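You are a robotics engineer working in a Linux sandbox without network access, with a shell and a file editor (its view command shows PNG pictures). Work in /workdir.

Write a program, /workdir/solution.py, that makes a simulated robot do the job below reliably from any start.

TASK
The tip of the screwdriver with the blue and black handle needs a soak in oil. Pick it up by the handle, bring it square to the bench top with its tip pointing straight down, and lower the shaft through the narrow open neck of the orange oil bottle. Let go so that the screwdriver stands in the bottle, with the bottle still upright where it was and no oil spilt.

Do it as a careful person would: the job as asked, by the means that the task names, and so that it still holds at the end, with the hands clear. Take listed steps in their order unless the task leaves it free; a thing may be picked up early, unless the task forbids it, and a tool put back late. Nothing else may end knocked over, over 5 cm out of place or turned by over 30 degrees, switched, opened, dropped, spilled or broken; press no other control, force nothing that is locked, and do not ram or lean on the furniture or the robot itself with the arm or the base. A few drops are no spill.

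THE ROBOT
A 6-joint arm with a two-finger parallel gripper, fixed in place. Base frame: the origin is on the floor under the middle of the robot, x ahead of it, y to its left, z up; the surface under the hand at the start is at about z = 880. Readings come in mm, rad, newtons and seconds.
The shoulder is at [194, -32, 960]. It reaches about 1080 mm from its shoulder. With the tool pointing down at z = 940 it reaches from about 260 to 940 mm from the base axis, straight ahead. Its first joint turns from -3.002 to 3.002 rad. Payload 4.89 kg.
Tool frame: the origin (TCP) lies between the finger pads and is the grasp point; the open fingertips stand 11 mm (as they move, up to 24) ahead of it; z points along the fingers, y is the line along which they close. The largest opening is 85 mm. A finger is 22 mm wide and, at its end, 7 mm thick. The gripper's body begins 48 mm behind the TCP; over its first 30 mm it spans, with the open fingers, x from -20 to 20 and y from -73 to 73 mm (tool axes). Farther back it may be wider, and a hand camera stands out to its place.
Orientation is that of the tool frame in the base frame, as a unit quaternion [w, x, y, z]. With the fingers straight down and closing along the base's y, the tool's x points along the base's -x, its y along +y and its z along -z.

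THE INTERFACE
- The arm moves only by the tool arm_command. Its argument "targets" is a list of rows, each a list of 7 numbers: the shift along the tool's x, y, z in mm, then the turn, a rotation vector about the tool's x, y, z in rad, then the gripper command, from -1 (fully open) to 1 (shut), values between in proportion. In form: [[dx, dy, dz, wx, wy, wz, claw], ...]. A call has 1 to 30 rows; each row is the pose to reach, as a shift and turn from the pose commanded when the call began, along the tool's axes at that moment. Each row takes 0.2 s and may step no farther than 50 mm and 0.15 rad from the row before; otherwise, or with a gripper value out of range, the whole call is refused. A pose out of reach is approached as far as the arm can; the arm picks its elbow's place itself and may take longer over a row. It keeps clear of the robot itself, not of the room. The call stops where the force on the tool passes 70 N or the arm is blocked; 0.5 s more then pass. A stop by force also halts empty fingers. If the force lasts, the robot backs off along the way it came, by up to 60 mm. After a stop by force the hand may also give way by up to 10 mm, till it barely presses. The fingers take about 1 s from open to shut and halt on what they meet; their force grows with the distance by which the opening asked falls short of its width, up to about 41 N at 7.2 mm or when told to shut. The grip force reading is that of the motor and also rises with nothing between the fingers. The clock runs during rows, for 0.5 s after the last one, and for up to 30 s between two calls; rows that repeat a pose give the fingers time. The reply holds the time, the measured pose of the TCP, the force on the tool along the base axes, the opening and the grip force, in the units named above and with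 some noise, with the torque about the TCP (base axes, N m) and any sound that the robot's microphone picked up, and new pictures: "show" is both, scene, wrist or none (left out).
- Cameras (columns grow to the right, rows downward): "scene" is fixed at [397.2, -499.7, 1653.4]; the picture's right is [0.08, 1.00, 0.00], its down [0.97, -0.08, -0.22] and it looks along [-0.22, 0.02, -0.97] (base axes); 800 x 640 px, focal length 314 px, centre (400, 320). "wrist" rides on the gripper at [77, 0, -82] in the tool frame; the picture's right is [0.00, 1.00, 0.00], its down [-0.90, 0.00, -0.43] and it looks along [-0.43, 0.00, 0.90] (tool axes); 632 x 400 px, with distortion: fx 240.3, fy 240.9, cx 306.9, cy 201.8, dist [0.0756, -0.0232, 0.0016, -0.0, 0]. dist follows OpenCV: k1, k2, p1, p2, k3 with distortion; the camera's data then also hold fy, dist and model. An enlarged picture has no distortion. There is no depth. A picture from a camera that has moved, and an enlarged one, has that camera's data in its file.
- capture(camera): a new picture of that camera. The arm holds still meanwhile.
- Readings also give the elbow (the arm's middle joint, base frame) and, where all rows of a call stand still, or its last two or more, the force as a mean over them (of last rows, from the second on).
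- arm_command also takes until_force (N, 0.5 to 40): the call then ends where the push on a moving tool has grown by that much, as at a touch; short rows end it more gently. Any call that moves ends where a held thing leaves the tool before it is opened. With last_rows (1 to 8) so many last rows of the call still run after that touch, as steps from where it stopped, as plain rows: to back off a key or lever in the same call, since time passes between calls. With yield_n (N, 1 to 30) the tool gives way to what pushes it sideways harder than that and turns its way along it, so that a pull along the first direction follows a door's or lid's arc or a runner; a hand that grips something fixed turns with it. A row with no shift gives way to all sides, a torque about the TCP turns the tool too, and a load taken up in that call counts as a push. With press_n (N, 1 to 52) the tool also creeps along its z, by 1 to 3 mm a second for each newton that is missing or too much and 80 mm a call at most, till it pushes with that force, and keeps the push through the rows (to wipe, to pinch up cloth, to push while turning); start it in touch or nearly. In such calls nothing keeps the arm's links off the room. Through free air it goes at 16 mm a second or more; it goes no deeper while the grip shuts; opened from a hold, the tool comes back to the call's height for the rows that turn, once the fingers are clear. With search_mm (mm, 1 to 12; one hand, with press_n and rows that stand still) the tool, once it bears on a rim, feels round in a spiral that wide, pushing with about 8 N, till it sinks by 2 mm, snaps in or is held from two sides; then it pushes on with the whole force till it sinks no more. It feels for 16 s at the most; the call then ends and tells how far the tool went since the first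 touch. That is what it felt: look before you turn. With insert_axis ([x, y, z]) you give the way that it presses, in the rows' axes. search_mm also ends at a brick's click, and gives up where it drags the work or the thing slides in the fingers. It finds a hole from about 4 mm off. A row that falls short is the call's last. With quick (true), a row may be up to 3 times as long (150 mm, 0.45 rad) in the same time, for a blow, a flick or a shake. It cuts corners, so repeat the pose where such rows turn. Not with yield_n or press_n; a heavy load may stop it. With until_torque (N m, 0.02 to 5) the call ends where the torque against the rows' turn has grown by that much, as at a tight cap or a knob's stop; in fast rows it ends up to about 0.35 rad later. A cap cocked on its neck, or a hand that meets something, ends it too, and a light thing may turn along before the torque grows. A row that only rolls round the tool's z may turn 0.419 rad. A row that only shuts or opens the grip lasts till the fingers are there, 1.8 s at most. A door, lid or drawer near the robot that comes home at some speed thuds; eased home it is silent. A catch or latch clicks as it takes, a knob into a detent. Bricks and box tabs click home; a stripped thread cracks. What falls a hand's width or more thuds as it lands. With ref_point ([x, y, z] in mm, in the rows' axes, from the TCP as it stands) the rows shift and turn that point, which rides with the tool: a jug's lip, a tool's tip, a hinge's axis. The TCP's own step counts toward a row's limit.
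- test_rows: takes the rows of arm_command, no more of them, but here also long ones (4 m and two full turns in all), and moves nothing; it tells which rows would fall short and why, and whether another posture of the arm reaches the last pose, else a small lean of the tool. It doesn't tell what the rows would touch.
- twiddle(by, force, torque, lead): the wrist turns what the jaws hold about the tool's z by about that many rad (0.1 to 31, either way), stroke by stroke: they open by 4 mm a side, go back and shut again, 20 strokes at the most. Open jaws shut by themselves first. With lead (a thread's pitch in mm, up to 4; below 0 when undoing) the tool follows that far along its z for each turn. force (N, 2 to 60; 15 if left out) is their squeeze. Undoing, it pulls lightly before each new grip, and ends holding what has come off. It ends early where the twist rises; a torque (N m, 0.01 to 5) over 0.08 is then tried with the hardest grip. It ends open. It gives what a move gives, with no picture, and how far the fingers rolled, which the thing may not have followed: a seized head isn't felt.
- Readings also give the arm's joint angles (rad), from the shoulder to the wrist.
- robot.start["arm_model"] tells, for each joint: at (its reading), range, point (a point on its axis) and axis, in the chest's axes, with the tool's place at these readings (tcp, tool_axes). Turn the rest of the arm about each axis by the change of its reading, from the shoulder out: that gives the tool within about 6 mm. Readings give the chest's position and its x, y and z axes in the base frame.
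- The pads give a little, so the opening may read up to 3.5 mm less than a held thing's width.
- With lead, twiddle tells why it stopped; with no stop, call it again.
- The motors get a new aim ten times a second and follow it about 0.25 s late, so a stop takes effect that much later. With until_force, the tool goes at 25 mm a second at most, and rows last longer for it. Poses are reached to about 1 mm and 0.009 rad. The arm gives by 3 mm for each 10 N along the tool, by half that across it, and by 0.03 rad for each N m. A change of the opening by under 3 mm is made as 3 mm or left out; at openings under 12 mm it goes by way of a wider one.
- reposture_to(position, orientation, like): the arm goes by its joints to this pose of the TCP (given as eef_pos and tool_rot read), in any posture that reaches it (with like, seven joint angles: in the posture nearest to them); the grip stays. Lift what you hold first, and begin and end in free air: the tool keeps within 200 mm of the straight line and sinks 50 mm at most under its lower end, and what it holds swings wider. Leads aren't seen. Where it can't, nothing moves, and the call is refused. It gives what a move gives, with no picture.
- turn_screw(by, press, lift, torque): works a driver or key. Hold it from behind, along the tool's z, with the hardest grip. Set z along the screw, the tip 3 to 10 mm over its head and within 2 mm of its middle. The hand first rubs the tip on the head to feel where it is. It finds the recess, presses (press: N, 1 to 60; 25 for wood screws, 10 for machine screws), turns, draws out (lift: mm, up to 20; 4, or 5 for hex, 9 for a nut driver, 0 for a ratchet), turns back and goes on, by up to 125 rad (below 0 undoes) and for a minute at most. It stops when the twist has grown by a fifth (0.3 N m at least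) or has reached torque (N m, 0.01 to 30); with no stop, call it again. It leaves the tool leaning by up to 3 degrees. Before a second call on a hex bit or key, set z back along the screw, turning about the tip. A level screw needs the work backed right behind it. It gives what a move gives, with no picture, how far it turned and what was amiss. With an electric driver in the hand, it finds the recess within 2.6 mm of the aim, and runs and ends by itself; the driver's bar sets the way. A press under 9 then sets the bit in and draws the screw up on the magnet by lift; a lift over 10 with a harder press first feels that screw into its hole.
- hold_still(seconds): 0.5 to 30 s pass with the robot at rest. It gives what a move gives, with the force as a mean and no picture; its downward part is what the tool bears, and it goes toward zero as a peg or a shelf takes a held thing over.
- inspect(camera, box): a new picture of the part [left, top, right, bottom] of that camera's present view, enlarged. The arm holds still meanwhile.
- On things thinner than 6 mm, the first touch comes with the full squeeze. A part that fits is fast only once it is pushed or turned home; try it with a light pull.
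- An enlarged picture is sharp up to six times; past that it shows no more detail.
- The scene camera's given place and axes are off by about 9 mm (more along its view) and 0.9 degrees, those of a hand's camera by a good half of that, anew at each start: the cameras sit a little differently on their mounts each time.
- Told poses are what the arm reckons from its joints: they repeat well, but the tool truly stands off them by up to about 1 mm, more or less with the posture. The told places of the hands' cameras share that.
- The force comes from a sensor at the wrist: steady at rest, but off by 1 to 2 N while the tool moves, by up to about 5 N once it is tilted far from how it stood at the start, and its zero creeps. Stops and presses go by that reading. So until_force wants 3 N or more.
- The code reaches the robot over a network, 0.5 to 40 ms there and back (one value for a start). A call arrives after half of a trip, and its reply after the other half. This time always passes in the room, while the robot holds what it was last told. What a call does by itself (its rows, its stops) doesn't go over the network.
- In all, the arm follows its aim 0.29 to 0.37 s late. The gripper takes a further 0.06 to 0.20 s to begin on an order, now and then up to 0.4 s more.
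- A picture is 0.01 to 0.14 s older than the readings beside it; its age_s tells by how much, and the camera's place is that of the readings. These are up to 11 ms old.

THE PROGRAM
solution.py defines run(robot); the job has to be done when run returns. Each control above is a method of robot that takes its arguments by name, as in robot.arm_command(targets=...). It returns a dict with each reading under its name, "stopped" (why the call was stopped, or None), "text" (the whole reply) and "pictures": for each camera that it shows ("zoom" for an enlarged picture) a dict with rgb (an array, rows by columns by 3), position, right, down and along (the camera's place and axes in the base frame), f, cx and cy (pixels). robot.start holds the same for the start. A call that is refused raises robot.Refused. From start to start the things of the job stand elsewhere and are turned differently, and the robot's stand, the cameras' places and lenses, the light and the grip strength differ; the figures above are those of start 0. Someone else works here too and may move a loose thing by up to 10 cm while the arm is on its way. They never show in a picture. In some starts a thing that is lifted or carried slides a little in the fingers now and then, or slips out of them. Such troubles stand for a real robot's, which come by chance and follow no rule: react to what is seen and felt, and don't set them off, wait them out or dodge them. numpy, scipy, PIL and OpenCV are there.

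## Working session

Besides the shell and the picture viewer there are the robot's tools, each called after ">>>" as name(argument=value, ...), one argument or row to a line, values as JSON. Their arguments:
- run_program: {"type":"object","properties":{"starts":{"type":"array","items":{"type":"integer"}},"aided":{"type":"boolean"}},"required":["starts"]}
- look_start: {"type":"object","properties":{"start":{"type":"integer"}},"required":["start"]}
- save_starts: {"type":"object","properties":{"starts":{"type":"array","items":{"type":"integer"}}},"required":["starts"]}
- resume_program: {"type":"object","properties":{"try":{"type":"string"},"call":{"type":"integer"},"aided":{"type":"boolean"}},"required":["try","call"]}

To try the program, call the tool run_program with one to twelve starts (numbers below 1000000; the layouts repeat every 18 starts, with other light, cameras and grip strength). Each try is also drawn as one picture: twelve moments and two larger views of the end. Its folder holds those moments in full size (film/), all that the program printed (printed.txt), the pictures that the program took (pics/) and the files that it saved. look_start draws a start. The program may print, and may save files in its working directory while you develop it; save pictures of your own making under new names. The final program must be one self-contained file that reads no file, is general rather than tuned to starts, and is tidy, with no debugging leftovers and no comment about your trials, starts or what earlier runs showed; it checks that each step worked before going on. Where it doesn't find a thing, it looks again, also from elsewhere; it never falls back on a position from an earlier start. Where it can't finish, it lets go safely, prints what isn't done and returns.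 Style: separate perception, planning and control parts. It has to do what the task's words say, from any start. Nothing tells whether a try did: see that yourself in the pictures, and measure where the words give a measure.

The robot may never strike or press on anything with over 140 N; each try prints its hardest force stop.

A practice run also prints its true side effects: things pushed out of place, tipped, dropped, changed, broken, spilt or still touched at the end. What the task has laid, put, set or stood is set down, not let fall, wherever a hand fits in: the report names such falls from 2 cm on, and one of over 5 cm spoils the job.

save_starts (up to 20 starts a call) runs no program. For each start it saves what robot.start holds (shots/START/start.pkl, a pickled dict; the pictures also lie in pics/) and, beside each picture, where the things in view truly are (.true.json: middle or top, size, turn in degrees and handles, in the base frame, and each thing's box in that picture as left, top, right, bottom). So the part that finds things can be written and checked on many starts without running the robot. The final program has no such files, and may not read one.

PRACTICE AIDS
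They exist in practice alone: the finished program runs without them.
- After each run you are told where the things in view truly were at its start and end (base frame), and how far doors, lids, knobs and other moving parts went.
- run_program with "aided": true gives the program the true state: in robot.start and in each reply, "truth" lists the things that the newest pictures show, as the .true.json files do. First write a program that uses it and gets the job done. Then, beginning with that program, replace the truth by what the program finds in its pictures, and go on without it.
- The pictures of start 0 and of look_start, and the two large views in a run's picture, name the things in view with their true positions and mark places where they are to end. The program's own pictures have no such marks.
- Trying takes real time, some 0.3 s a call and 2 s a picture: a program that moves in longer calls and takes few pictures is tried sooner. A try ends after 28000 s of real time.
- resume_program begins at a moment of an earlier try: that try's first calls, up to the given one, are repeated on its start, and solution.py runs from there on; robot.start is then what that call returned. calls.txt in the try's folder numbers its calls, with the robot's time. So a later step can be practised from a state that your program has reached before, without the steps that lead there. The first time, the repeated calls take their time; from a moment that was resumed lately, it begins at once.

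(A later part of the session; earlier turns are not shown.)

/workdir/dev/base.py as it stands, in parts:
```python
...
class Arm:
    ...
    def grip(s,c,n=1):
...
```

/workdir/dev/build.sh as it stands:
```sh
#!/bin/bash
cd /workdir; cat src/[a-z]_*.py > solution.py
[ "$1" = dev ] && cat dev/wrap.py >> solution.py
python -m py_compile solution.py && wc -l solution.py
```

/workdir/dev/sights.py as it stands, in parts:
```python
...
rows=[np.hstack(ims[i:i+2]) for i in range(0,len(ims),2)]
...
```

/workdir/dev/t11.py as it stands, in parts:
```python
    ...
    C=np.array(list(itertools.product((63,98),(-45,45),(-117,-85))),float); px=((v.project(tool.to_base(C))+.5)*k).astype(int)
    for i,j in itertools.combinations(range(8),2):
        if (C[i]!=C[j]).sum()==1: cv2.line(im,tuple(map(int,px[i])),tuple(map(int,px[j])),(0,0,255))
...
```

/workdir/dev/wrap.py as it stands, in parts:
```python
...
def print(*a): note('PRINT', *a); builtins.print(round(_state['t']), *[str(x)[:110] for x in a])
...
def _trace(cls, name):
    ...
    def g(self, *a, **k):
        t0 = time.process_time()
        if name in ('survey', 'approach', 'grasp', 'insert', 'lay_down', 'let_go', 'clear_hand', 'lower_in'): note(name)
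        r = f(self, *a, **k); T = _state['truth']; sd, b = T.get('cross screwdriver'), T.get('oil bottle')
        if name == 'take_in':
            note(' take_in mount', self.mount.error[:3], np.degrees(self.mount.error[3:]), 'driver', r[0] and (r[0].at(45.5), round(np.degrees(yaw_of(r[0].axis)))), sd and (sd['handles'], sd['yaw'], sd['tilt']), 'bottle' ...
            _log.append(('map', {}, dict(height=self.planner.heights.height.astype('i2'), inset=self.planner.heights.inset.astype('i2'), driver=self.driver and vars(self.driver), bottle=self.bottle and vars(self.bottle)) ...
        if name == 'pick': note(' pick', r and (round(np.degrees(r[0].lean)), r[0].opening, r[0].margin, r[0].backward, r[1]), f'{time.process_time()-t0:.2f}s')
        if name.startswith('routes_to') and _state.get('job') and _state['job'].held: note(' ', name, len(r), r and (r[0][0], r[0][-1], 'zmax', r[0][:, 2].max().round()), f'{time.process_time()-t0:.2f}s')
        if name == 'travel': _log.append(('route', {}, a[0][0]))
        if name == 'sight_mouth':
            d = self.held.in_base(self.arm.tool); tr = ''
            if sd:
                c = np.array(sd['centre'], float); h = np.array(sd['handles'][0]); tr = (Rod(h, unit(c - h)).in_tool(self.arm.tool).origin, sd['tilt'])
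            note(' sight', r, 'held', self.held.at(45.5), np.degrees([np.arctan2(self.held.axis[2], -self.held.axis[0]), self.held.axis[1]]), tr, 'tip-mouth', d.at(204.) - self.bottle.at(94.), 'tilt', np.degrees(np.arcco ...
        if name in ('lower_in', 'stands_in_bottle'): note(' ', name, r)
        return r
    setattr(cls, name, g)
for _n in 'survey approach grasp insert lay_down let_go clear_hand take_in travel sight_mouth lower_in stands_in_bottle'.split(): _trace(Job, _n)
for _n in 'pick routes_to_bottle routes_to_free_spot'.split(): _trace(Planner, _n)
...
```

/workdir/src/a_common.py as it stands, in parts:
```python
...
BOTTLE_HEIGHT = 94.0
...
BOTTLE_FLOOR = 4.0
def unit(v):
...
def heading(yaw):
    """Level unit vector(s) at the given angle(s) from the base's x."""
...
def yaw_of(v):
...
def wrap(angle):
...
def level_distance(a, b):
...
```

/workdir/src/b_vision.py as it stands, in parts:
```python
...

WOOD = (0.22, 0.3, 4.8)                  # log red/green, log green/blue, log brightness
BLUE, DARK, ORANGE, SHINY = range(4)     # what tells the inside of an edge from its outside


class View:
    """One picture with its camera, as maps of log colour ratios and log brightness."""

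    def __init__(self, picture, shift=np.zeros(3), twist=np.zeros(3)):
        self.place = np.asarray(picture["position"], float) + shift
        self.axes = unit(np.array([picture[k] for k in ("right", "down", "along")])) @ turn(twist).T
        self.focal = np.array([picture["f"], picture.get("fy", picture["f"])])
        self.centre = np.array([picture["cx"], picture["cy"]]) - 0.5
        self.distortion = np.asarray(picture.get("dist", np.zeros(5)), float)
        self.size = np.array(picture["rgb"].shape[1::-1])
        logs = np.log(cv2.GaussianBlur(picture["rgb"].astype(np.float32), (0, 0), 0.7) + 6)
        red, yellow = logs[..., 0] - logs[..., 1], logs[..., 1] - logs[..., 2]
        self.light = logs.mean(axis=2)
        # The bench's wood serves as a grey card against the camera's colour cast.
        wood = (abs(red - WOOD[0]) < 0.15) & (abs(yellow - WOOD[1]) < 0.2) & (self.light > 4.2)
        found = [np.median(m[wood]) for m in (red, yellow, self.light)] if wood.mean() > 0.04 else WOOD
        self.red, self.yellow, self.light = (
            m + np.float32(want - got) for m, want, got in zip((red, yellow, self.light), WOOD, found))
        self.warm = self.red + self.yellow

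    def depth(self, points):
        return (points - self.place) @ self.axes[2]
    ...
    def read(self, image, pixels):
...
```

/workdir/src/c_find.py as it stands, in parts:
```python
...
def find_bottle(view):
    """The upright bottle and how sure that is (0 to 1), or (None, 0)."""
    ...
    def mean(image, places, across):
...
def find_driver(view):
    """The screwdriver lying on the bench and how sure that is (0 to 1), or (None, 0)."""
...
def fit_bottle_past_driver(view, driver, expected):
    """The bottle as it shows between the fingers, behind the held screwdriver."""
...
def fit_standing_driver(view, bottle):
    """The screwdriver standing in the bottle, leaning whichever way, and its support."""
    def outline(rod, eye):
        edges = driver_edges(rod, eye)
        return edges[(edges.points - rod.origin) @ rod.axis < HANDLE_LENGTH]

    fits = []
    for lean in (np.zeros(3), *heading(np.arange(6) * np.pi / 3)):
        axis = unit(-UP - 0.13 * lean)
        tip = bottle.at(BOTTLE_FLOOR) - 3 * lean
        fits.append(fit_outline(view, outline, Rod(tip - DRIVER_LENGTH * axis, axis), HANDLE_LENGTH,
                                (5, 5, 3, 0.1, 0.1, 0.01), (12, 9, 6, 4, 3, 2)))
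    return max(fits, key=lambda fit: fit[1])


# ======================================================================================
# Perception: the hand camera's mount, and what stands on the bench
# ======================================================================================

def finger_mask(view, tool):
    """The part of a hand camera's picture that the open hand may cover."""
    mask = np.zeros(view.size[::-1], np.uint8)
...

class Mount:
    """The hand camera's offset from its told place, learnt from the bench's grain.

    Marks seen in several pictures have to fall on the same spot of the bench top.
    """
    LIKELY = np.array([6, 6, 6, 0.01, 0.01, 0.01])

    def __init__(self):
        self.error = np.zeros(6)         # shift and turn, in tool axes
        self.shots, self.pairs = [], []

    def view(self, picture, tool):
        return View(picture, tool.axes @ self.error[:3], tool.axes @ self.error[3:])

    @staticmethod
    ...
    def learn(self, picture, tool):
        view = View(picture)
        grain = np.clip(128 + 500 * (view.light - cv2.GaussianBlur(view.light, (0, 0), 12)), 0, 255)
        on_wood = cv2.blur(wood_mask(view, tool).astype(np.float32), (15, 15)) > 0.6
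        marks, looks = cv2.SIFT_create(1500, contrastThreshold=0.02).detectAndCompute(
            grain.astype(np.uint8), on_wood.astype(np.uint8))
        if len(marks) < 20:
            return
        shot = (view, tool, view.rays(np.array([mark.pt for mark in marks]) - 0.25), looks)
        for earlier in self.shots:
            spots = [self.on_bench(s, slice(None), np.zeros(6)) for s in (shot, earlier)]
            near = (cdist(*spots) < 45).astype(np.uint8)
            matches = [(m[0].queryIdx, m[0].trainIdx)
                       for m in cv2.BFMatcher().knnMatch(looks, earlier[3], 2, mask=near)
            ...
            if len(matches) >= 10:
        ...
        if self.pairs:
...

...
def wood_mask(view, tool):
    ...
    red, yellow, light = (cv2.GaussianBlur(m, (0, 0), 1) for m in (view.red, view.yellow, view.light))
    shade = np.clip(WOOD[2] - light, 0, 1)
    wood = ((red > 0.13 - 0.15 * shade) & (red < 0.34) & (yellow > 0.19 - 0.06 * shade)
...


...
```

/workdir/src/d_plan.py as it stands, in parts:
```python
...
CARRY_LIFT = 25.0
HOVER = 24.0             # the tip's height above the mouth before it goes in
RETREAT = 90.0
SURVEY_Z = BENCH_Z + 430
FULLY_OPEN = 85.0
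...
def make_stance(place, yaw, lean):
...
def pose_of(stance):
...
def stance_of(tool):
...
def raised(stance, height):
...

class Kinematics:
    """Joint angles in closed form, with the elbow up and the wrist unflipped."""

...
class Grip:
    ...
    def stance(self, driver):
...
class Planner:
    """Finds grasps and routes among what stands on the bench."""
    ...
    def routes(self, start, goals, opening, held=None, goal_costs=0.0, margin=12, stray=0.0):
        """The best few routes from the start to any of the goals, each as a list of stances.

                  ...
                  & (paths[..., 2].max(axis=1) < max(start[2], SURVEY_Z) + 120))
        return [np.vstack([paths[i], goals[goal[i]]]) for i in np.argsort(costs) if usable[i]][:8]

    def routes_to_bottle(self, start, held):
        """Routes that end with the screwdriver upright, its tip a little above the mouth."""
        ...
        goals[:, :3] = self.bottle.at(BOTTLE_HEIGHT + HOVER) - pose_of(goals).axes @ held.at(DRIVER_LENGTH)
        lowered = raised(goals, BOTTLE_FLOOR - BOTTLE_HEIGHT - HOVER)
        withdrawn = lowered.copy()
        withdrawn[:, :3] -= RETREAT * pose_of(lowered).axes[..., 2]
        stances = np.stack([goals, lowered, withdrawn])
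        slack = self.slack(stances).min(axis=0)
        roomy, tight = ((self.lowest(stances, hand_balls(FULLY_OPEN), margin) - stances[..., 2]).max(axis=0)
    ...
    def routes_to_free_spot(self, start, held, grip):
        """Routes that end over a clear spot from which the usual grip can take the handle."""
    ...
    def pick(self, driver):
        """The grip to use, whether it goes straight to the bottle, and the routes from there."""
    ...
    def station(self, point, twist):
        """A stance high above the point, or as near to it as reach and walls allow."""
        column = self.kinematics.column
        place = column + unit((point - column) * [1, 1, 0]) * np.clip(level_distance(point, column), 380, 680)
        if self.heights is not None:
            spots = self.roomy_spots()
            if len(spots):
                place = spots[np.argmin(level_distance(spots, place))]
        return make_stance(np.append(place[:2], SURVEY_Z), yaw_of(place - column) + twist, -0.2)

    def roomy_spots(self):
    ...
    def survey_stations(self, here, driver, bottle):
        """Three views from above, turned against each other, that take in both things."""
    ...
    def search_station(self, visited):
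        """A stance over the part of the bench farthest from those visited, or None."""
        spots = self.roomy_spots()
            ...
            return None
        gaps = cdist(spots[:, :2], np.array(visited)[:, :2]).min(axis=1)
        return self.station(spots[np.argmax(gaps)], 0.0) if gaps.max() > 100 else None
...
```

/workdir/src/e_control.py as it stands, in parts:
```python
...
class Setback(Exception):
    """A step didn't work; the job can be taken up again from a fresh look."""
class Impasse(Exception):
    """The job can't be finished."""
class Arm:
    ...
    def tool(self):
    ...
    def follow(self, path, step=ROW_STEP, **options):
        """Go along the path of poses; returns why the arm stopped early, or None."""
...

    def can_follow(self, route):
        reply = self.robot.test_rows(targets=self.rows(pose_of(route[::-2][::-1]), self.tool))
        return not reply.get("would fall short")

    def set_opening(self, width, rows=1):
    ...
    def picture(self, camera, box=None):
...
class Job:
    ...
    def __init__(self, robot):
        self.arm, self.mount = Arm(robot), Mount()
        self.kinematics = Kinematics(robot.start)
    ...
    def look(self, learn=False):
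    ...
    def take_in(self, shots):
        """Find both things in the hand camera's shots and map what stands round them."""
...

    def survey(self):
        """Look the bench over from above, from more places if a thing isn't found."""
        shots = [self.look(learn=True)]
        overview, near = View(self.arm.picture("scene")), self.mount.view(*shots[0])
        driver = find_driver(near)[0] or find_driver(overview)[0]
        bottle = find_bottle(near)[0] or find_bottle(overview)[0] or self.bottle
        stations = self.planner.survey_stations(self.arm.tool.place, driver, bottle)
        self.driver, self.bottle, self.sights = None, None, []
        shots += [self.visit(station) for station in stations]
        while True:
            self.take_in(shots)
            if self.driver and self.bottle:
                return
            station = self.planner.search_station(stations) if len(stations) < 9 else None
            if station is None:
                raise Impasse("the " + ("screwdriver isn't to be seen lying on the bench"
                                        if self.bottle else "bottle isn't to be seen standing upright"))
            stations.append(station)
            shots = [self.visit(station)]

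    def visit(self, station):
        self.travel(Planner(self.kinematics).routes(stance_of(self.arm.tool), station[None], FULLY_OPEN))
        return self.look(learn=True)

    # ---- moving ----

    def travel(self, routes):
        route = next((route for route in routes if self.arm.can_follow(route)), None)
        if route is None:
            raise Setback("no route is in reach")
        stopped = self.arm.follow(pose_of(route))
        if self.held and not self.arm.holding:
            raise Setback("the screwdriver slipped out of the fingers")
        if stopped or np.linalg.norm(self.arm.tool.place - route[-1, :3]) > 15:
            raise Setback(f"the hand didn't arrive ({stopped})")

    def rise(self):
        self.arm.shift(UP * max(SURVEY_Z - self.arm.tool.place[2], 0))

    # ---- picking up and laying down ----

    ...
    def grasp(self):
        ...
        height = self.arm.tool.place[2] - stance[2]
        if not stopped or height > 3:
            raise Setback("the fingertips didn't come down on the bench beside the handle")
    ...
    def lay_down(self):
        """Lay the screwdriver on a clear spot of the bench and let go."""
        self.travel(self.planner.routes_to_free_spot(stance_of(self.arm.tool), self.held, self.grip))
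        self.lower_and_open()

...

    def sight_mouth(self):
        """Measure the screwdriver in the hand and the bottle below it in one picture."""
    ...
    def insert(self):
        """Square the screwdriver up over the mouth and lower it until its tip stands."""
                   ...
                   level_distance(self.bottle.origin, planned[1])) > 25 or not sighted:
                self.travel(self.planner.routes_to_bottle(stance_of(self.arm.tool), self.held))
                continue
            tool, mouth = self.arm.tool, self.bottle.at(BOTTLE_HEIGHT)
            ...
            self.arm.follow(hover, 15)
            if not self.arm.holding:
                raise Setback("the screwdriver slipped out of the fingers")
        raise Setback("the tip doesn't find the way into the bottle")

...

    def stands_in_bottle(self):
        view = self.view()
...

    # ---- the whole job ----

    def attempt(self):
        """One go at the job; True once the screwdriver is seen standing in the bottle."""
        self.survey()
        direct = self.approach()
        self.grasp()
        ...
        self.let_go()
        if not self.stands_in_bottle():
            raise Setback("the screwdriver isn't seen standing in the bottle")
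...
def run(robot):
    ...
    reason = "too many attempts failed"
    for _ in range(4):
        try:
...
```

View /workdir/m0.jpg

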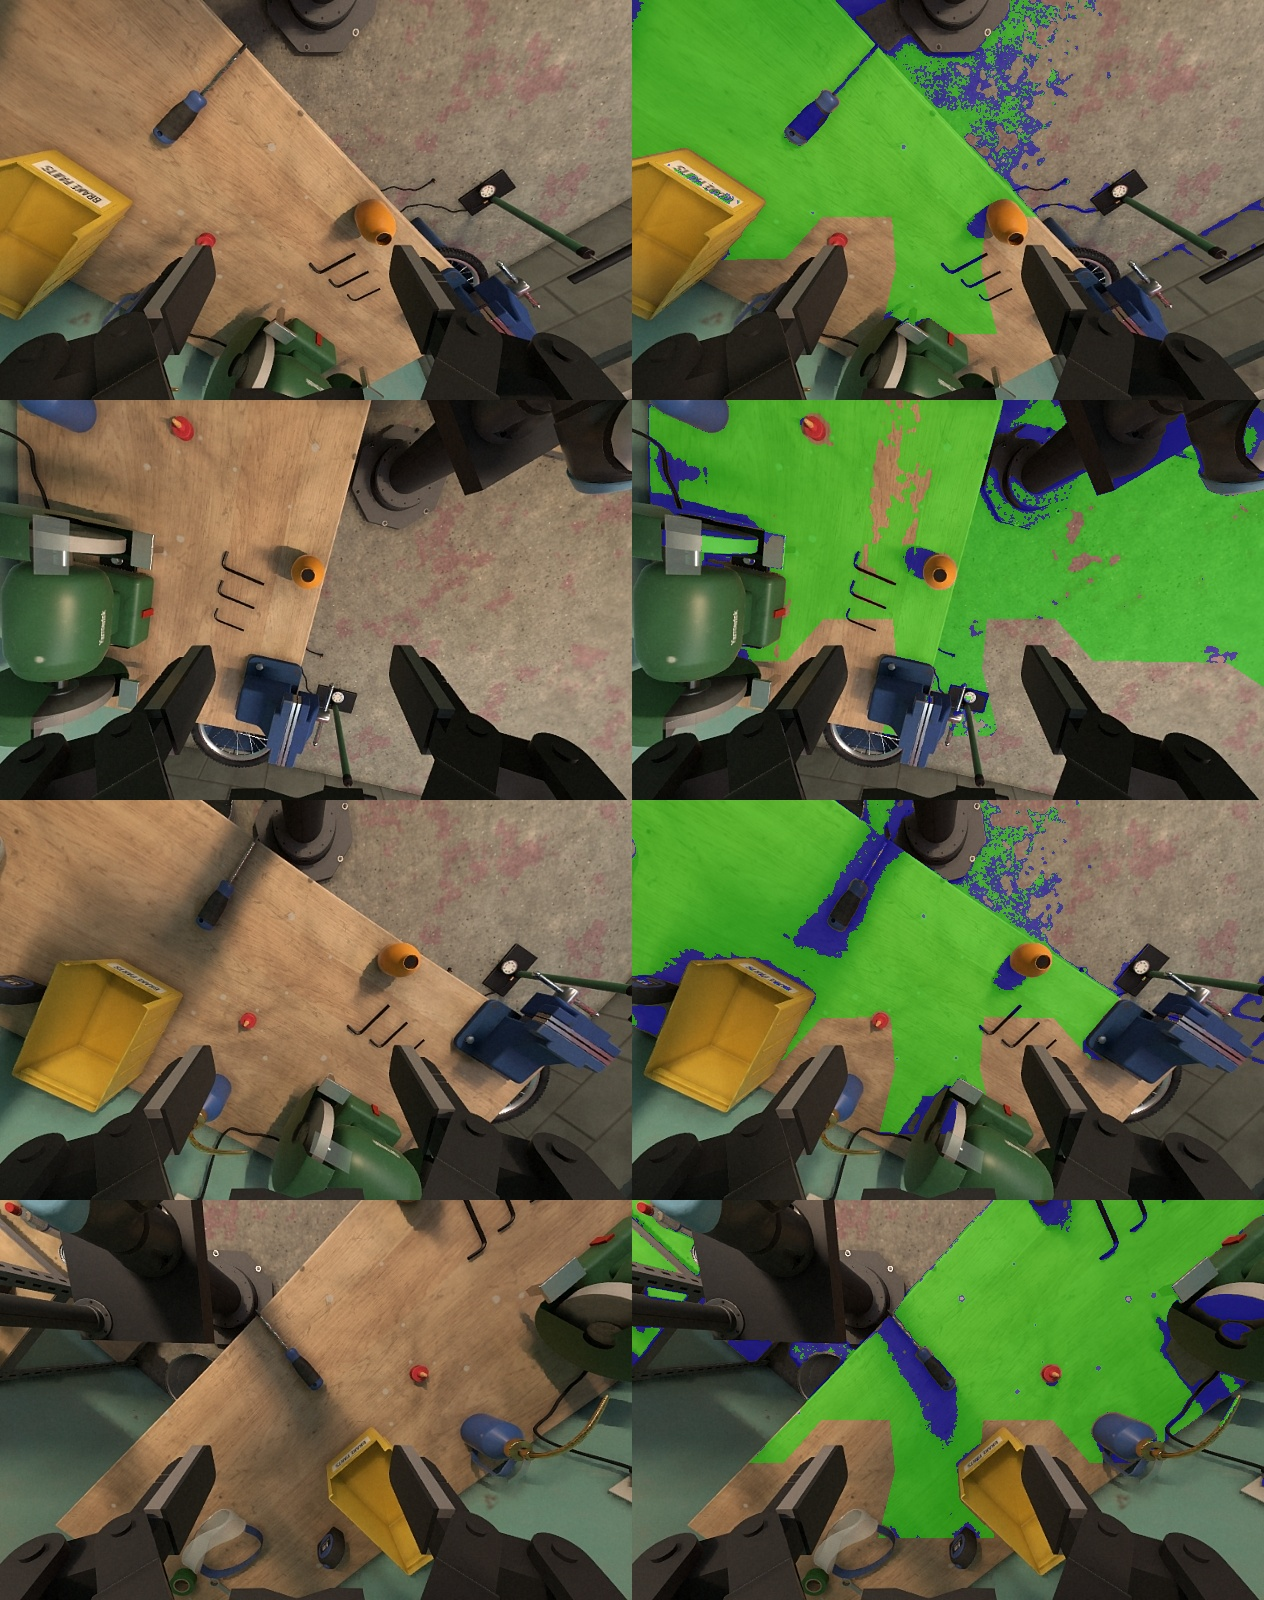

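```bash
cd /workdir; cat > dev/t13.py <<'E'
exec(open('dev/util.py').read())
def est(p):
    logs=np.log(cv2.GaussianBlur(p['rgb'].astype(np.float32),(0,0),0.7)+6)
    red,yellow,light=logs[...,0]-logs[...,1],logs[...,1]-logs[...,2],logs.mean(2)
    wood=(abs(red-WOOD[0])<0.15)&(abs(yellow-WOOD[1])<0.2)&(light>4.2)
    if wood.mean()<0.04: return None
    old=[np.median(m[wood]) for m in (red,yellow,light)]
    warm=red+yellow
    mid=np.percentile(warm[wood],85)
    for _ in range(3):
        w=wood&(abs(warm-mid)<0.07); mid=np.median(warm[w])
    return np.array(old),np.array([np.median(m[w]) for m in (red,yellow,light)]),w.mean()
for f in sorted(glob.glob('runs/01[12]*/trace.pkl')):
    st,L=pickle.load(open(f,'rb'))
    E=[(n,kw['camera'],est(list(r['pictures'].values())[0])) for n,kw,r in L if n in('capture','inspect')]
    for cam in('wrist','scene'):
        e=[x[2] for x in E if x[1]==cam and x[2]]
        if not e: continue
        o=np.array([x[0] for x in e]); n=np.array([x[1] for x in e])
        print(f[5:16],cam,len(e),'old',o.min(0),o.max(0),'new',n.min(0),n.max(0),round(min(x[2] for x in e),2))
E
python dev/t13.py
```

```text
011_start1/ wrist 28 old [0.17 0.22 4.42] [0.2  0.25 4.83] new [0.17 0.22 4.42] [0.21 0.26 4.85] 0.24
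011_start1/ scene 20 old [0.15 0.24 4.6 ] [0.16 0.25 4.6 ] new [0.16 0.25 4.62] [0.16 0.25 4.64] 0.14
011_start2/ wrist 80 old [0.15 0.2  4.68] [0.26 0.33 4.96] new [0.26 0.32 4.71] [0.26 0.34 4.95] 0.22
011_start2/ scene 20 old [0.16 0.26 4.82] [0.17 0.26 4.84] new [0.23 0.31 4.78] [0.23 0.31 4.81] 0.11
011_start4/ wrist 12 old [0.19 0.2  4.71] [0.23 0.27 4.92] new [0.21 0.23 4.71] [0.25 0.27 4.94] 0.11
011_start4/ scene 1 old [0.21 0.26 4.92] [0.21 0.26 4.92] new [0.23 0.27 4.89] [0.23 0.27 4.89] 0.15
011_start5/ wrist 80 old [0.19 0.25 4.49] [0.22 0.3  5.02] new [0.21 0.28 4.51] [0.22 0.31 4.98] 0.2
011_start5/ scene 20 old [0.21 0.26 4.83] [0.22 0.27 4.87] new [0.24 0.29 4.79] [0.24 0.3  4.87] 0.18
011_start6/ wrist 11 old [0.15 0.2  4.74] [0.16 0.23 4.92] new [0.15 0.2  4.79] [0.17 0.24 4.91] 0.09
011_start6/ scene 1 old [0.19 0.21 4.67] [0.19 0.21 4.67] new [0.21 0.22 4.64] [0.21 0.22 4.64] 0.1
011_start7/ wrist 17 old [0.24 0.26 4.55] [0.26 0.32 4.86] new [0.25 0.29 4.59] [0.28 0.34 4.77] 0.14
011_start7/ scene 2 old [0.19 0.26 4.8 ] [0.19 0.26 4.83] new [0.21 0.29 4.76] [0.22 0.29 4.83] 0.17
011_start8/ wrist 99 old [0.13 0.23 4.65] [0.15 0.28 5.1 ] new [0.13 0.24 4.67] [0.15 0.29 5.05] 0.2
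011_start8/ scene 20 old [0.15 0.24 4.84] [0.16 0.25 4.86] new [0.16 0.25 4.88] [0.16 0.25 4.92] 0.17
011_start9/ wrist 80 old [0.16 0.24 4.57] [0.17 0.26 4.92] new [0.16 0.25 4.59] [0.18 0.27 4.95] 0.27
011_start9/ scene 20 old [0.19 0.24 4.63] [0.19 0.24 4.65] new [0.19 0.24 4.63] [0.19 0.25 4.66] 0.21
012_start1/ wrist 14 old [0.16 0.21 4.47] [0.2  0.26 4.87] new [0.18 0.23 4.49] [0.21 0.26 4.89] 0.13
012_start1/ scene 2 old [0.16 0.24 4.6 ] [0.16 0.25 4.67] new [0.16 0.25 4.62] [0.17 0.25 4.7 ] 0.16
012_start10 wrist 10 old [0.14 0.23 4.85] [0.17 0.27 5.13] new [0.15 0.24 4.85] [0.18 0.28 5.13] 0.07
012_start10 scene 1 old [0.2  0.28 5.02] [0.2  0.28 5.02] new [0.2  0.29 5.04] [0.2  0.29 5.04] 0.15
012_start2/ wrist 26 old [0.13 0.18 4.74] [0.26 0.33 5.05] new [0.14 0.19 4.76] [0.27 0.34 5.04] 0.07
012_start2/ scene 3 old [0.16 0.26 4.83] [0.2  0.27 4.89] new [0.23 0.31 4.8 ] [0.24 0.32 4.87] 0.11
012_start5/ wrist 12 old [0.2  0.26 4.67] [0.22 0.29 4.94] new [0.22 0.28 4.71] [0.22 0.3  4.86] 0.23
012_start5/ scene 4 old [0.11 0.14 4.84] [0.22 0.27 4.93] new [0.22 0.3  4.79] [0.24 0.32 4.9 ] 0.05
012_start8/ wrist 4 old [0.13 0.23 4.86] [0.14 0.23 4.96] new [0.14 0.24 4.89] [0.14 0.25 5.02] 0.19
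012_start8/ scene 4 old [0.15 0.24 4.86] [0.16 0.24 4.87] new [0.16 0.25 4.92] [0.16 0.25 4.92] 0.17
012_start9/ wrist 17 old [0.15 0.23 4.6 ] [0.19 0.27 4.91] new [0.16 0.24 4.62] [0.19 0.28 4.92] 0.11
012_start9/ scene 2 old [0.19 0.24 4.63] [0.19 0.24 4.65] new [0.19 0.24 4.63] [0.19 0.25 4.66] 0.2
```

```bash
cd /workdir; python - <<'E'
import re
def sub(path, old, new):
    s=open(path).read(); assert s.count(old)==1,(path,old[:50],s.count(old)); open(path,'w').write(s.replace(old,new))
B,C,D,E_='src/b_vision.py','src/c_find.py','src/d_plan.py','src/e_control.py'
sub(B,'''WOOD = (0.22, 0.3, 4.8)                  # log red/green, log green/blue, log brightness
''','''WOOD_TINT = np.array([0.22, 0.3])        # log red/green, log green/blue
WOOD_LIGHT = 4.8                         # log brightness
''')
sub(B,'''class View:
    """One picture with its camera, as maps of log colour ratios and log brightness."""

    def __init__(self, picture, shift=np.zeros(3), twist=np.zeros(3)):''','''def wood_tint(red, yellow, light):
    """The tint of the bench's wood, which is the warmest of the large, dull-coloured areas."""
    dull = (abs(red - WOOD_TINT[0]) < 0.15) & (abs(yellow - WOOD_TINT[1]) < 0.2) & (light > 4.2)
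    if dull.mean() < 0.04:
        return WOOD_TINT
    tints = np.stack([red[dull], yellow[dull]], axis=1)[::7]
    warmth = tints.sum(axis=1)
    middle = np.percentile(warmth, 85)
    for _ in range(3):
        alike = abs(warmth - middle) < 0.07
        middle = np.median(warmth[alike])
    return np.median(tints[alike], axis=0)


class View:
    """One picture with its camera, as maps of log colour ratios and log brightness.

    The bench's wood serves as a grey card against the camera's colour cast and exposure.
    """

    def __init__(self, picture, shift=np.zeros(3), twist=np.zeros(3), tint=None):''')
sub(B,'''        self.light = logs.mean(axis=2)
        # The bench's wood serves as a grey card against the camera's colour cast.
        wood = (abs(red - WOOD[0]) < 0.15) & (abs(yellow - WOOD[1]) < 0.2) & (self.light > 4.2)
        found = [np.median(m[wood]) for m in (red, yellow, self.light)] if wood.mean() > 0.04 else WOOD
        self.red, self.yellow, self.light = (
            m + np.float32(want - got) for m, want, got in zip((red, yellow, self.light), WOOD, found))
        self.warm = self.red + self.yellow
''','''        self.light = logs.mean(axis=2)
        self.tint = wood_tint(red, yellow, self.light) if tint is None else tint
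        cast = (self.tint - WOOD_TINT).astype(np.float32)
        self.red, self.yellow = red - cast[0], yellow - cast[1]
        self.warm = self.red + self.yellow
        wood = (abs(self.warm - WOOD_TINT.sum()) < 0.1) & (self.light > 4.2)
        if wood.mean() > 0.04:
            self.light += np.float32(WOOD_LIGHT - np.median(self.light[wood]))
''')
sub(C,'''class Mount:
    """The hand camera's offset from its told place, learnt from the bench's grain.

    Marks seen in several pictures have to fall on the same spot of the bench top.
    """''','''class HandCamera:
    """The hand camera's colour cast and its offset from its told place, learnt from the bench.

    Marks of the grain seen in several pictures have to fall on the same spot of the top.
    """''')
sub(C,'''        self.shots, self.pairs = [], []

    def view(self, picture, tool):
        return View(picture, tool.axes @ self.error[:3], tool.axes @ self.error[3:])
''','''        self.tints, self.shots, self.pairs = [], [], []

    def view(self, picture, tool):
        return View(picture, tool.axes @ self.error[:3], tool.axes @ self.error[3:],
                    np.median(self.tints, axis=0))
''')
sub(C,'''        view = View(picture)
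        grain''','''        view = View(picture)
        self.tints.append(view.tint)
        grain''')
sub(C,'WOOD[2] - light','WOOD_LIGHT - light')
sub(C,"# Perception: the hand camera's mount, and what stands on the bench","# Perception: the hand camera itself, and what stands on the bench")

# planning
sub(D,'''        return [np.vstack([paths[i], goals[goal[i]]]) for i in np.argsort(costs) if usable[i]][:8]
''','''        ranked = np.array([i for i in np.argsort(costs) if usable[i]], int)
        firsts = np.unique(goal[ranked], return_index=True)[1]       # the best to each goal
        chosen = ranked[np.union1d(firsts, np.arange(min(len(ranked), 4))).astype(int)]
        return [np.vstack([paths[i], goals[goal[i]]]) for i in chosen]
''')
sub(D,'''"""The best few routes from the start to any of the goals, each as a list of stances.''','''"""Routes from the start to any of the goals, best first, each as a list of stances.''')
sub(D,'''        lowered = raised(goals, BOTTLE_FLOOR - BOTTLE_HEIGHT - HOVER)
        withdrawn = lowered.copy()
        withdrawn[:, :3] -= RETREAT * pose_of(lowered).axes[..., 2]
        stances = np.stack([goals, lowered, withdrawn])
''','''        stances = np.stack([goals, *insertion(goals)])
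''')
sub(D,'''class Kinematics:''','''def insertion(hover):
    """The stances that follow the hover over the bottle: lowered, and withdrawn from there."""
    lowered = raised(hover, BOTTLE_FLOOR - BOTTLE_HEIGHT - HOVER)
    withdrawn = lowered.copy()
    withdrawn[..., :3] -= RETREAT * pose_of(lowered).axes[..., 2]
    return lowered, withdrawn


class Kinematics:''')
sub(D,'''        """A stance high above the point, or as near to it as reach and walls allow."""
        column = self.kinematics.column
        place = column + unit((point - column) * [1, 1, 0]) * np.clip(level_distance(point, column), 380, 680)
        if self.heights is not None:
            spots = self.roomy_spots()
            if len(spots):
                place = spots[np.argmin(level_distance(spots, place))]
        return make_stance(np.append(place[:2], SURVEY_Z), yaw_of(place - column) + twist, -0.2)
''','''        """Stances high above the point, from the one that sees best to the easiest to reach."""
        column, ease = self.kinematics.column, np.linspace(0, 1, 4)
        out = np.clip(level_distance(point, column), 380, 680) * (1 - ease) + 520 * ease
        places = column + np.outer(out, heading(yaw_of(point - column)))
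        spots = [] if self.heights is None else self.roomy_spots()
        if len(spots):
            places = spots[np.argmin(cdist(places[:, :2], spots[:, :2]), axis=1)]
        places[:, 2] = SURVEY_Z
        return make_stance(places, yaw_of(places - column) + twist * (1 - ease / 2), -0.2 * (1 - ease))
''')
sub(D,'''        """A stance over the part of the bench farthest from those visited, or None."""''','''        """A station over the part of the bench farthest from those visited, or None."""''')
sub(D,'''np.array(visited)[:, :2]).min''','''np.array(visited)[:, 0, :2]).min''')
E
python - <<'E'
s=open('/workdir/src/e_control.py').read()
def sub(old,new):
    global s
    assert s.count(old)==1,(old[:60],s.count(old)); s=s.replace(old,new)
s=s.replace('self.mount','self.camera').replace('Mount()','HandCamera()')
sub('''    def can_follow(self, route):
        reply = self.robot.test_rows(targets=self.rows(pose_of(route[::-2][::-1]), self.tool))
        return not reply.get("would fall short")
''','''    def can_follow(self, route, sequel=()):
        stances = np.array([*route[::-2][::-1], *sequel])
        return not self.robot.test_rows(targets=self.rows(pose_of(stances), self.tool)).get("would fall short")
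''')
sub(s[s.index('    def survey(self):'):s.index('    def rise(self):')],'''    def survey(self):
        """Look the bench over from above, from more places as long as anything is unclear.

        Returns True if the screwdriver turns out to stand in the bottle already.
        """
        shots, earlier_bottle = [self.look(learn=True)], self.bottle
        overview, near = View(self.arm.picture("scene")), self.camera.view(*shots[0])
        driver = find_driver(near)[0] or find_driver(overview)[0]
        bottle = find_bottle(near)[0] or find_bottle(overview)[0] or earlier_bottle
        stations = self.planner.survey_stations(self.arm.tool.place, driver, bottle)
        self.driver, self.bottle, self.sights = None, None, []
        shots += [self.visit(station) for station in stations]
        while True:
            self.take_in(shots)
            if self.driver and self.bottle and self.planner.pick(self.driver):
                return False
            if not self.driver and earlier_bottle:
                if sum(stands_in(sight.view, self.bottle or earlier_bottle) for sight in self.sights) > 1:
                    return True
            station = self.planner.search_station(stations) if len(stations) < 9 else None
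            if station is None:
                raise Impasse("the bottle isn't to be seen standing upright" if not self.bottle else
                              "the screwdriver isn't to be seen on the bench" if not self.driver else
                              "there is no room to take the handle and carry it")
            stations.append(station)
            shots = [self.visit(station)]

    def visit(self, station):
        """Take a shot from the first of the station's stances that is in reach."""
        here, aloft = stance_of(self.arm.tool), Planner(self.kinematics)
        routes = [route for stance in station for route in aloft.routes(here, stance[None], FULLY_OPEN)]
        route = next((route for route in routes if self.arm.can_follow(route)), None)
        if route is not None:
            self.go(route)
        return self.look(learn=route is not None)

    # ---- moving ----

    def travel(self, routes, sequel=lambda goal: ()):
        """Take the first route that is in reach, with the stances that are to follow it."""
        route = next((route for route in routes if self.arm.can_follow(route, sequel(route[-1]))), None)
        if route is None:
            raise Setback("no route is in reach")
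        self.go(route)

    def go(self, route):
        stopped = self.arm.follow(pose_of(route))
        self.check_hold()
        if stopped or np.linalg.norm(self.arm.tool.place - route[-1, :3]) > 15:
            raise Setback(f"the hand didn't arrive ({stopped})")

    def check_hold(self):
        if self.held and not self.arm.holding:
            raise Setback("the screwdriver slipped out of the fingers")

''')
sub('''        if not stopped or height > 3:''','''        if not stopped or height > 8:''')
sub('''        """Lay the screwdriver on a clear spot of the bench and let go."""
        self.travel(self.planner.routes_to_free_spot(stance_of(self.arm.tool), self.held, self.grip))
''','''        """Lay the screwdriver on a clear spot of the bench, or else where it lay, and let go."""
        here, home = stance_of(self.arm.tool), raised(self.grip.stance(self.driver), CARRY_LIFT)
        self.travel(self.planner.routes_to_free_spot(here, self.held, self.grip)
                    + self.planner.routes(here, home[None], 34, self.held, margin=self.grip.margin))
''')
sub('''    def sight_mouth(self):''','''    def carry_to_bottle(self):
        self.travel(self.planner.routes_to_bottle(stance_of(self.arm.tool), self.held), insertion)

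    def sight_mouth(self):''')
sub('''                self.travel(self.planner.routes_to_bottle(stance_of(self.arm.tool), self.held))
                continue''','''                self.carry_to_bottle()
                continue''')
sub('''            if not self.arm.holding:
                raise Setback("the screwdriver slipped out of the fingers")
        raise Setback("the tip''','''            self.check_hold()
        raise Setback("the tip''')
sub(s[s.index('    def stands_in_bottle(self):'):s.index('    # ---- the whole job ----')],'')
sub('''        self.survey()
        direct''','''        if self.survey():
            return True
        direct''')
sub('''        self.travel(self.planner.routes_to_bottle(stance_of(self.arm.tool), self.held))
        self.insert()''','''        self.carry_to_bottle()
        self.insert()''')
sub('if not self.stands_in_bottle():','if not stands_in(self.view(), self.bottle):')
sub('range(4)','range(8)')
open('/workdir/src/e_control.py','w').write(s)
s=open('/workdir/src/c_find.py').read()
sub('''    return max(fits, key=lambda fit: fit[1])
''','''    return max(fits, key=lambda fit: fit[1])


def stands_in(view, bottle):
    """Whether the bottle shows upright at about that place, with the screwdriver in it."""
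    driver, support = fit_standing_driver(view, bottle)
    seen, upright = fit_bottle_past_driver(view, driver, bottle)
    return support > 0.5 and upright > 0.4 and level_distance(seen.origin, bottle.origin) < 25
''')
open('/workdir/src/c_find.py','w').write(s)
s=open('/workdir/dev/wrap.py').read()
s=s.replace('self.mount','self.camera').replace("name == 'travel': _log.append(('route', {}, a[0][0]))","name == 'XX': pass").replace("take_in travel sight_mouth lower_in stands_in_bottle","take_in go sight_mouth lower_in").replace("        r = f(self, *a, **k); T","        if name == 'go': _log.append(('route', {}, a[0]))\n        r = f(self, *a, **k); T")
open('/workdir/dev/wrap.py','w').write(s)
E
cd /workdir; dev/build.sh dev; python dev/t9.py 2>&1 | tail -8; python dev/sights.py 012_start2 0 4
```

```text
1407 solution.py
28 D 7 0 0.94       B 5 0.95   | D -              B 9 0.68   |
29 D 5 0 0.98       B 8 0.73   | D 6 0 0.90       B MISS     |
30 D 6 0 0.91       B 18 0.68  | D -              B 5 0.77   |
31 D 22 -1 0.99     B 23 0.78  | D 4 0 0.92       B MISS     |
32 D 6 -0 1.00      B 6 0.79   | D -              B -        |
33 D 13 0 0.93      B 16 0.81  | D -              B 8 0.78   |
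34 D 11 -1 0.97     B 6 0.84   | D -              B -        |
35 D 9 0 0.91       B 16 0.77  | D -              B 6 0.72   |
```

>>> run_program(
  starts=[5,8,11,12,13,14,15,16,17],
  aided=true,
)

```text
start 5: the program ran to its end; ended at 77 s after 65 calls; force stops 0; side effects: none; picture: runs/013_start5/film.png
truly, at the start (base frame, mm): cross screwdriver middle [101.0, -507.0, 895.0], turned 39.0 degrees; oil bottle middle [591.0, -329.0, 927.0], turned -98.0 degrees
truly, at the end (base frame, mm): cross screwdriver middle [588.0, -316.0, 979.0], turned -71.0 degrees; oil bottle middle [591.0, -328.0, 927.0], turned -98.0 degrees; nozzle cap middle [651.0, -268.0, 899.0], turned -45.0 degrees; 6 mm hex key middle [554.0, -150.0, 883.0], turned 125.0 degrees; 4 mm hex key middle [649.0, -73.0, 882.0], turned 125.0 degrees; oil can middle [804.0, -365.0, 973.0], turned -105.0 degrees; spares bin middle [592.0, -521.0, 942.0], turned -135.0 degrees; bench grinder plug middle [925.0, -401.0, 1080.0], turned -135.0 degrees; bench grinder cord middle [944.0, -322.0, 919.0]; bench grinder wheels middle [974.0, -82.0, 1005.0], turned to 0.0 degrees (shut 0.0, open 180.0); bench grinder switch middle [920.0, -29.0, 908.0], turned to -7.0 degrees (shut -7.0, open 7.0)
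truly, parts that move: bench grinder wheels turns from 0 (shut) to 180 (open) degrees: 0 at the start, 0 to 0 on the way, 0 at the end; bench grinder switch turns from -7 (shut) to 7 (open) degrees: -7 at the start, -7 to -7 on the way, -7 at the end
77 The screwdriver stands in the bottle.

start 8: the program ran to its end; ended at 44 s after 34 calls; force stops 0; side effects: none; picture: runs/013_start8/film.png
truly, at the start (base frame, mm): cross screwdriver middle [304.0, -385.0, 895.0], turned 26.0 degrees; oil bottle middle [734.0, -155.0, 927.0], turned 134.0 degrees; nozzle cap middle [651.0, -268.0, 899.0], turned -45.0 degrees; spares bin middle [592.0, -521.0, 942.0], turned -135.0 degrees; 6 mm hex key middle [685.0, -19.0, 883.0], turned 125.0 degrees; oil can middle [804.0, -365.0, 973.0], turned -105.0 degrees
truly, at the end (base frame, mm): cross screwdriver middle [730.0, -143.0, 985.0], turned -112.0 degrees; oil bottle middle [734.0, -155.0, 927.0], turned 134.0 degrees; 6 mm hex key middle [685.0, -19.0, 883.0], turned 125.0 degrees; 5 mm hex key middle [732.0, 20.0, 883.0], turned 125.0 degrees; nozzle cap middle [651.0, -268.0, 899.0], turned -45.0 degrees; 4 mm hex key middle [780.0, 59.0, 882.0], turned 125.0 degrees; bench grinder switch middle [920.0, -29.0, 908.0], turned to -7.0 degrees (shut -7.0, open 7.0); bench grinder wheels middle [974.0, -82.0, 1005.0], turned to 0.0 degrees (shut 0.0, open 180.0); oil can middle [804.0, -365.0, 973.0], turned -105.0 degrees; bench grinder cord middle [944.0, -322.0, 919.0]; bench grinder plug middle [925.0, -401.0, 1080.0], turned -135.0 degrees; vice jaw middle [779.0, 310.0, 950.0], slid to -0.0 (shut 0.0, open 80.0)
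truly, parts that move: bench grinder wheels turns from 0 (shut) to 180 (open) degrees: 0 at the start, 0 to 0 on the way, 0 at the end; vice jaw slides from 0 (shut) to 80 (open) mm: -0 at the start, -0 to -0 on the way, -0 at the end; bench grinder switch turns from -7 (shut) to 7 (open) degrees: -7 at the start, -7 to -7 on the way, -7 at the end
44 The screwdriver stands in the bottle.

start 11: the program ran to its end; ended at 75 s after 64 calls; force stops 0; side effects: none; picture: runs/013_start11/film.png
truly, at the start (base frame, mm): cross screwdriver middle [159.0, -377.0, 895.0], turned -123.0 degrees; oil bottle middle [442.0, -307.0, 927.0], turned -21.0 degrees; safety goggles middle [189.0, -726.0, 917.0], turned -135.0 degrees
truly, at the end (base frame, mm): cross screwdriver middle [442.0, -312.0, 986.0], turned -119.0 degrees; oil bottle middle [442.0, -307.0, 927.0], turned -21.0 degrees; spares bin middle [557.0, -556.0, 942.0], turned -135.0 degrees; nozzle cap middle [615.0, -304.0, 899.0], turned -45.0 degrees; oil can middle [769.0, -400.0, 973.0], turned -105.0 degrees; safety goggles middle [189.0, -726.0, 917.0], turned -135.0 degrees
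75 The screwdriver stands in the bottle.

start 12: the program ran to its end; ended at 49 s after 38 calls; force stops 0; side effects: none; picture: runs/013_start12/film.png
truly, at the start (base frame, mm): cross screwdriver middle [49.0, -564.0, 895.0], turned 109.0 degrees; oil bottle middle [368.0, -249.0, 927.0], turned -106.0 degrees; 6 mm hex key middle [580.0, -195.0, 883.0], turned 125.0 degrees; 5 mm hex key middle [627.0, -156.0, 883.0], turned 125.0 degrees; nozzle cap middle [615.0, -304.0, 899.0], turned -45.0 degrees
truly, at the end (base frame, mm): cross screwdriver middle [356.0, -247.0, 986.0], turned -68.0 degrees; oil bottle middle [368.0, -249.0, 927.0], turned -106.0 degrees; nozzle cap middle [615.0, -304.0, 899.0], turned -45.0 degrees; 6 mm hex key middle [580.0, -195.0, 883.0], turned 125.0 degrees; spares bin middle [557.0, -556.0, 942.0], turned -135.0 degrees; 5 mm hex key middle [627.0, -156.0, 883.0], turned 125.0 degrees
49 The screwdriver stands in the bottle.

start 13: the program ran to its end; ended at 44 s after 37 calls; force stops 0; side effects: none; picture: runs/013_start13/film.png
truly, at the start (base frame, mm): cross screwdriver middle [226.0, -435.0, 895.0], turned 145.0 degrees; oil bottle middle [412.0, -196.0, 927.0], turned 165.0 degrees; 6 mm hex key middle [650.0, -125.0, 883.0], turned 125.0 degrees; 5 mm hex key middle [697.0, -86.0, 883.0], turned 125.0 degrees; nozzle cap middle [651.0, -339.0, 899.0], turned -45.0 degrees; 4 mm hex key middle [745.0, -47.0, 882.0], turned 125.0 degrees
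truly, at the end (base frame, mm): cross screwdriver middle [404.0, -206.0, 985.0], turned 47.0 degrees; oil bottle middle [412.0, -196.0, 927.0], turned 165.0 degrees; nozzle cap middle [651.0, -339.0, 899.0], turned -45.0 degrees; 6 mm hex key middle [650.0, -125.0, 883.0], turned 125.0 degrees; spares bin middle [592.0, -592.0, 942.0], turned -135.0 degrees
44 The screwdriver stands in the bottle.

start 14: the program ran to its end; ended at 197 s after 240 calls; force stops 0; side effects: none; picture: runs/013_start14/film.png
truly, at the start (base frame, mm): cross screwdriver middle [165.0, -483.0, 895.0], turned -22.0 degrees; oil bottle middle [315.0, -288.0, 927.0], turned 19.0 degrees; safety goggles middle [189.0, -726.0, 917.0], turned -135.0 degrees; insulating tape middle [71.0, -848.0, 889.0], turned -45.0 degrees
truly, at the end (base frame, mm): cross screwdriver middle [328.0, -290.0, 985.0], turned -174.0 degrees; oil bottle middle [315.0, -288.0, 927.0], turned 19.0 degrees; 6 mm hex key middle [501.0, -116.0, 883.0], turned 125.0 degrees; spares bin middle [557.0, -556.0, 942.0], turned -135.0 degrees
26 Starting over: the screwdriver slipped out of the fingers.
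64 Starting over: the tip doesn't find the way into the bottle.
101 Starting over: the screwdriver slipped out of the fingers.
140 Starting over: the tip doesn't find the way into the bottle.
196 The screwdriver stands in the bottle.

start 15: the program ran to its end; ended at 152 s after 159 calls; force stops 0; side effects: none; picture: runs/013_start15/film.png
truly, at the start (base frame, mm): cross screwdriver middle [195.0, -428.0, 895.0], turned -30.0 degrees; oil bottle middle [443.0, -273.0, 927.0], turned 118.0 degrees; safety goggles middle [189.0, -726.0, 917.0], turned -135.0 degrees
truly, at the end (base frame, mm): cross screwdriver middle [195.0, -428.0, 895.0], turned -30.0 degrees; oil bottle middle [443.0, -273.0, 927.0], turned 118.0 degrees; safety goggles middle [189.0, -726.0, 917.0], turned -135.0 degrees
18 Starting over: the fingertips didn't come down on the bench beside the handle.
32 Starting over: no route is in reach.
52 Starting over: the fingertips didn't come down on the bench beside the handle.
73 Starting over: the fingertips didn't come down on the bench beside the handle.
94 Starting over: the fingertips didn't come down on the bench beside the handle.
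108 Starting over: no route is in reach.
129 Starting over: the fingertips didn't come down on the bench beside the handle.
149 Starting over: the fingertips didn't come down on the bench beside the handle.
152 Not done: the screwdriver doesn't stand in the bottle; too many attempts failed.

start 16: the program ran to its end; ended at 97 s after 81 calls; force stops 0; side effects: none; picture: runs/013_start16/film.png
truly, at the start (base frame, mm): cross screwdriver middle [43.0, -629.0, 895.0], turned -81.0 degrees; oil bottle middle [481.0, -365.0, 927.0], turned 22.0 degrees; spares bin middle [627.0, -556.0, 942.0], turned -135.0 degrees; 6 mm hex key middle [592.0, -183.0, 883.0], turned 125.0 degrees; nozzle cap middle [686.0, -304.0, 899.0], turned -45.0 degrees; 5 mm hex key middle [639.0, -144.0, 883.0], turned 125.0 degrees
truly, at the end (base frame, mm): cross screwdriver middle [483.0, -374.0, 986.0], turned -178.0 degrees; oil bottle middle [481.0, -365.0, 927.0], turned 22.0 degrees; spares bin middle [627.0, -556.0, 942.0], turned -135.0 degrees; tape measure middle [514.0, -726.0, 913.0], turned -125.0 degrees; nozzle cap middle [686.0, -304.0, 899.0], turned -45.0 degrees; safety goggles middle [260.0, -726.0, 917.0], turned -135.0 degrees; 6 mm hex key middle [592.0, -183.0, 883.0], turned 125.0 degrees; 5 mm hex key middle [639.0, -144.0, 883.0], turned 125.0 degrees; oil can middle [840.0, -400.0, 973.0], turned -105.0 degrees
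11 Starting over: no route is in reach.
97 The screwdriver stands in the bottle.

start 17: the program ran to its end; ended at 40 s after 34 calls; force stops 0; side effects: none; picture: runs/013_start17/film.png
truly, at the start (base frame, mm): cross screwdriver middle [224.0, -448.0, 895.0], turned -95.0 degrees; oil bottle middle [492.0, -262.0, 927.0], turned 108.0 degrees; safety goggles middle [224.0, -691.0, 917.0], turned -135.0 degrees; insulating tape middle [106.0, -813.0, 889.0], turned -45.0 degrees; tape measure middle [479.0, -690.0, 913.0], turned -125.0 degrees
truly, at the end (base frame, mm): cross screwdriver middle [481.0, -268.0, 986.0], turned -29.0 degrees; oil bottle middle [492.0, -262.0, 927.0], turned 108.0 degrees; nozzle cap middle [651.0, -268.0, 899.0], turned -45.0 degrees; spares bin middle [592.0, -521.0, 942.0], turned -135.0 degrees; oil can middle [804.0, -365.0, 973.0], turned -105.0 degrees; safety goggles middle [224.0, -691.0, 917.0], turned -135.0 degrees
40 The screwdriver stands in the bottle.
```

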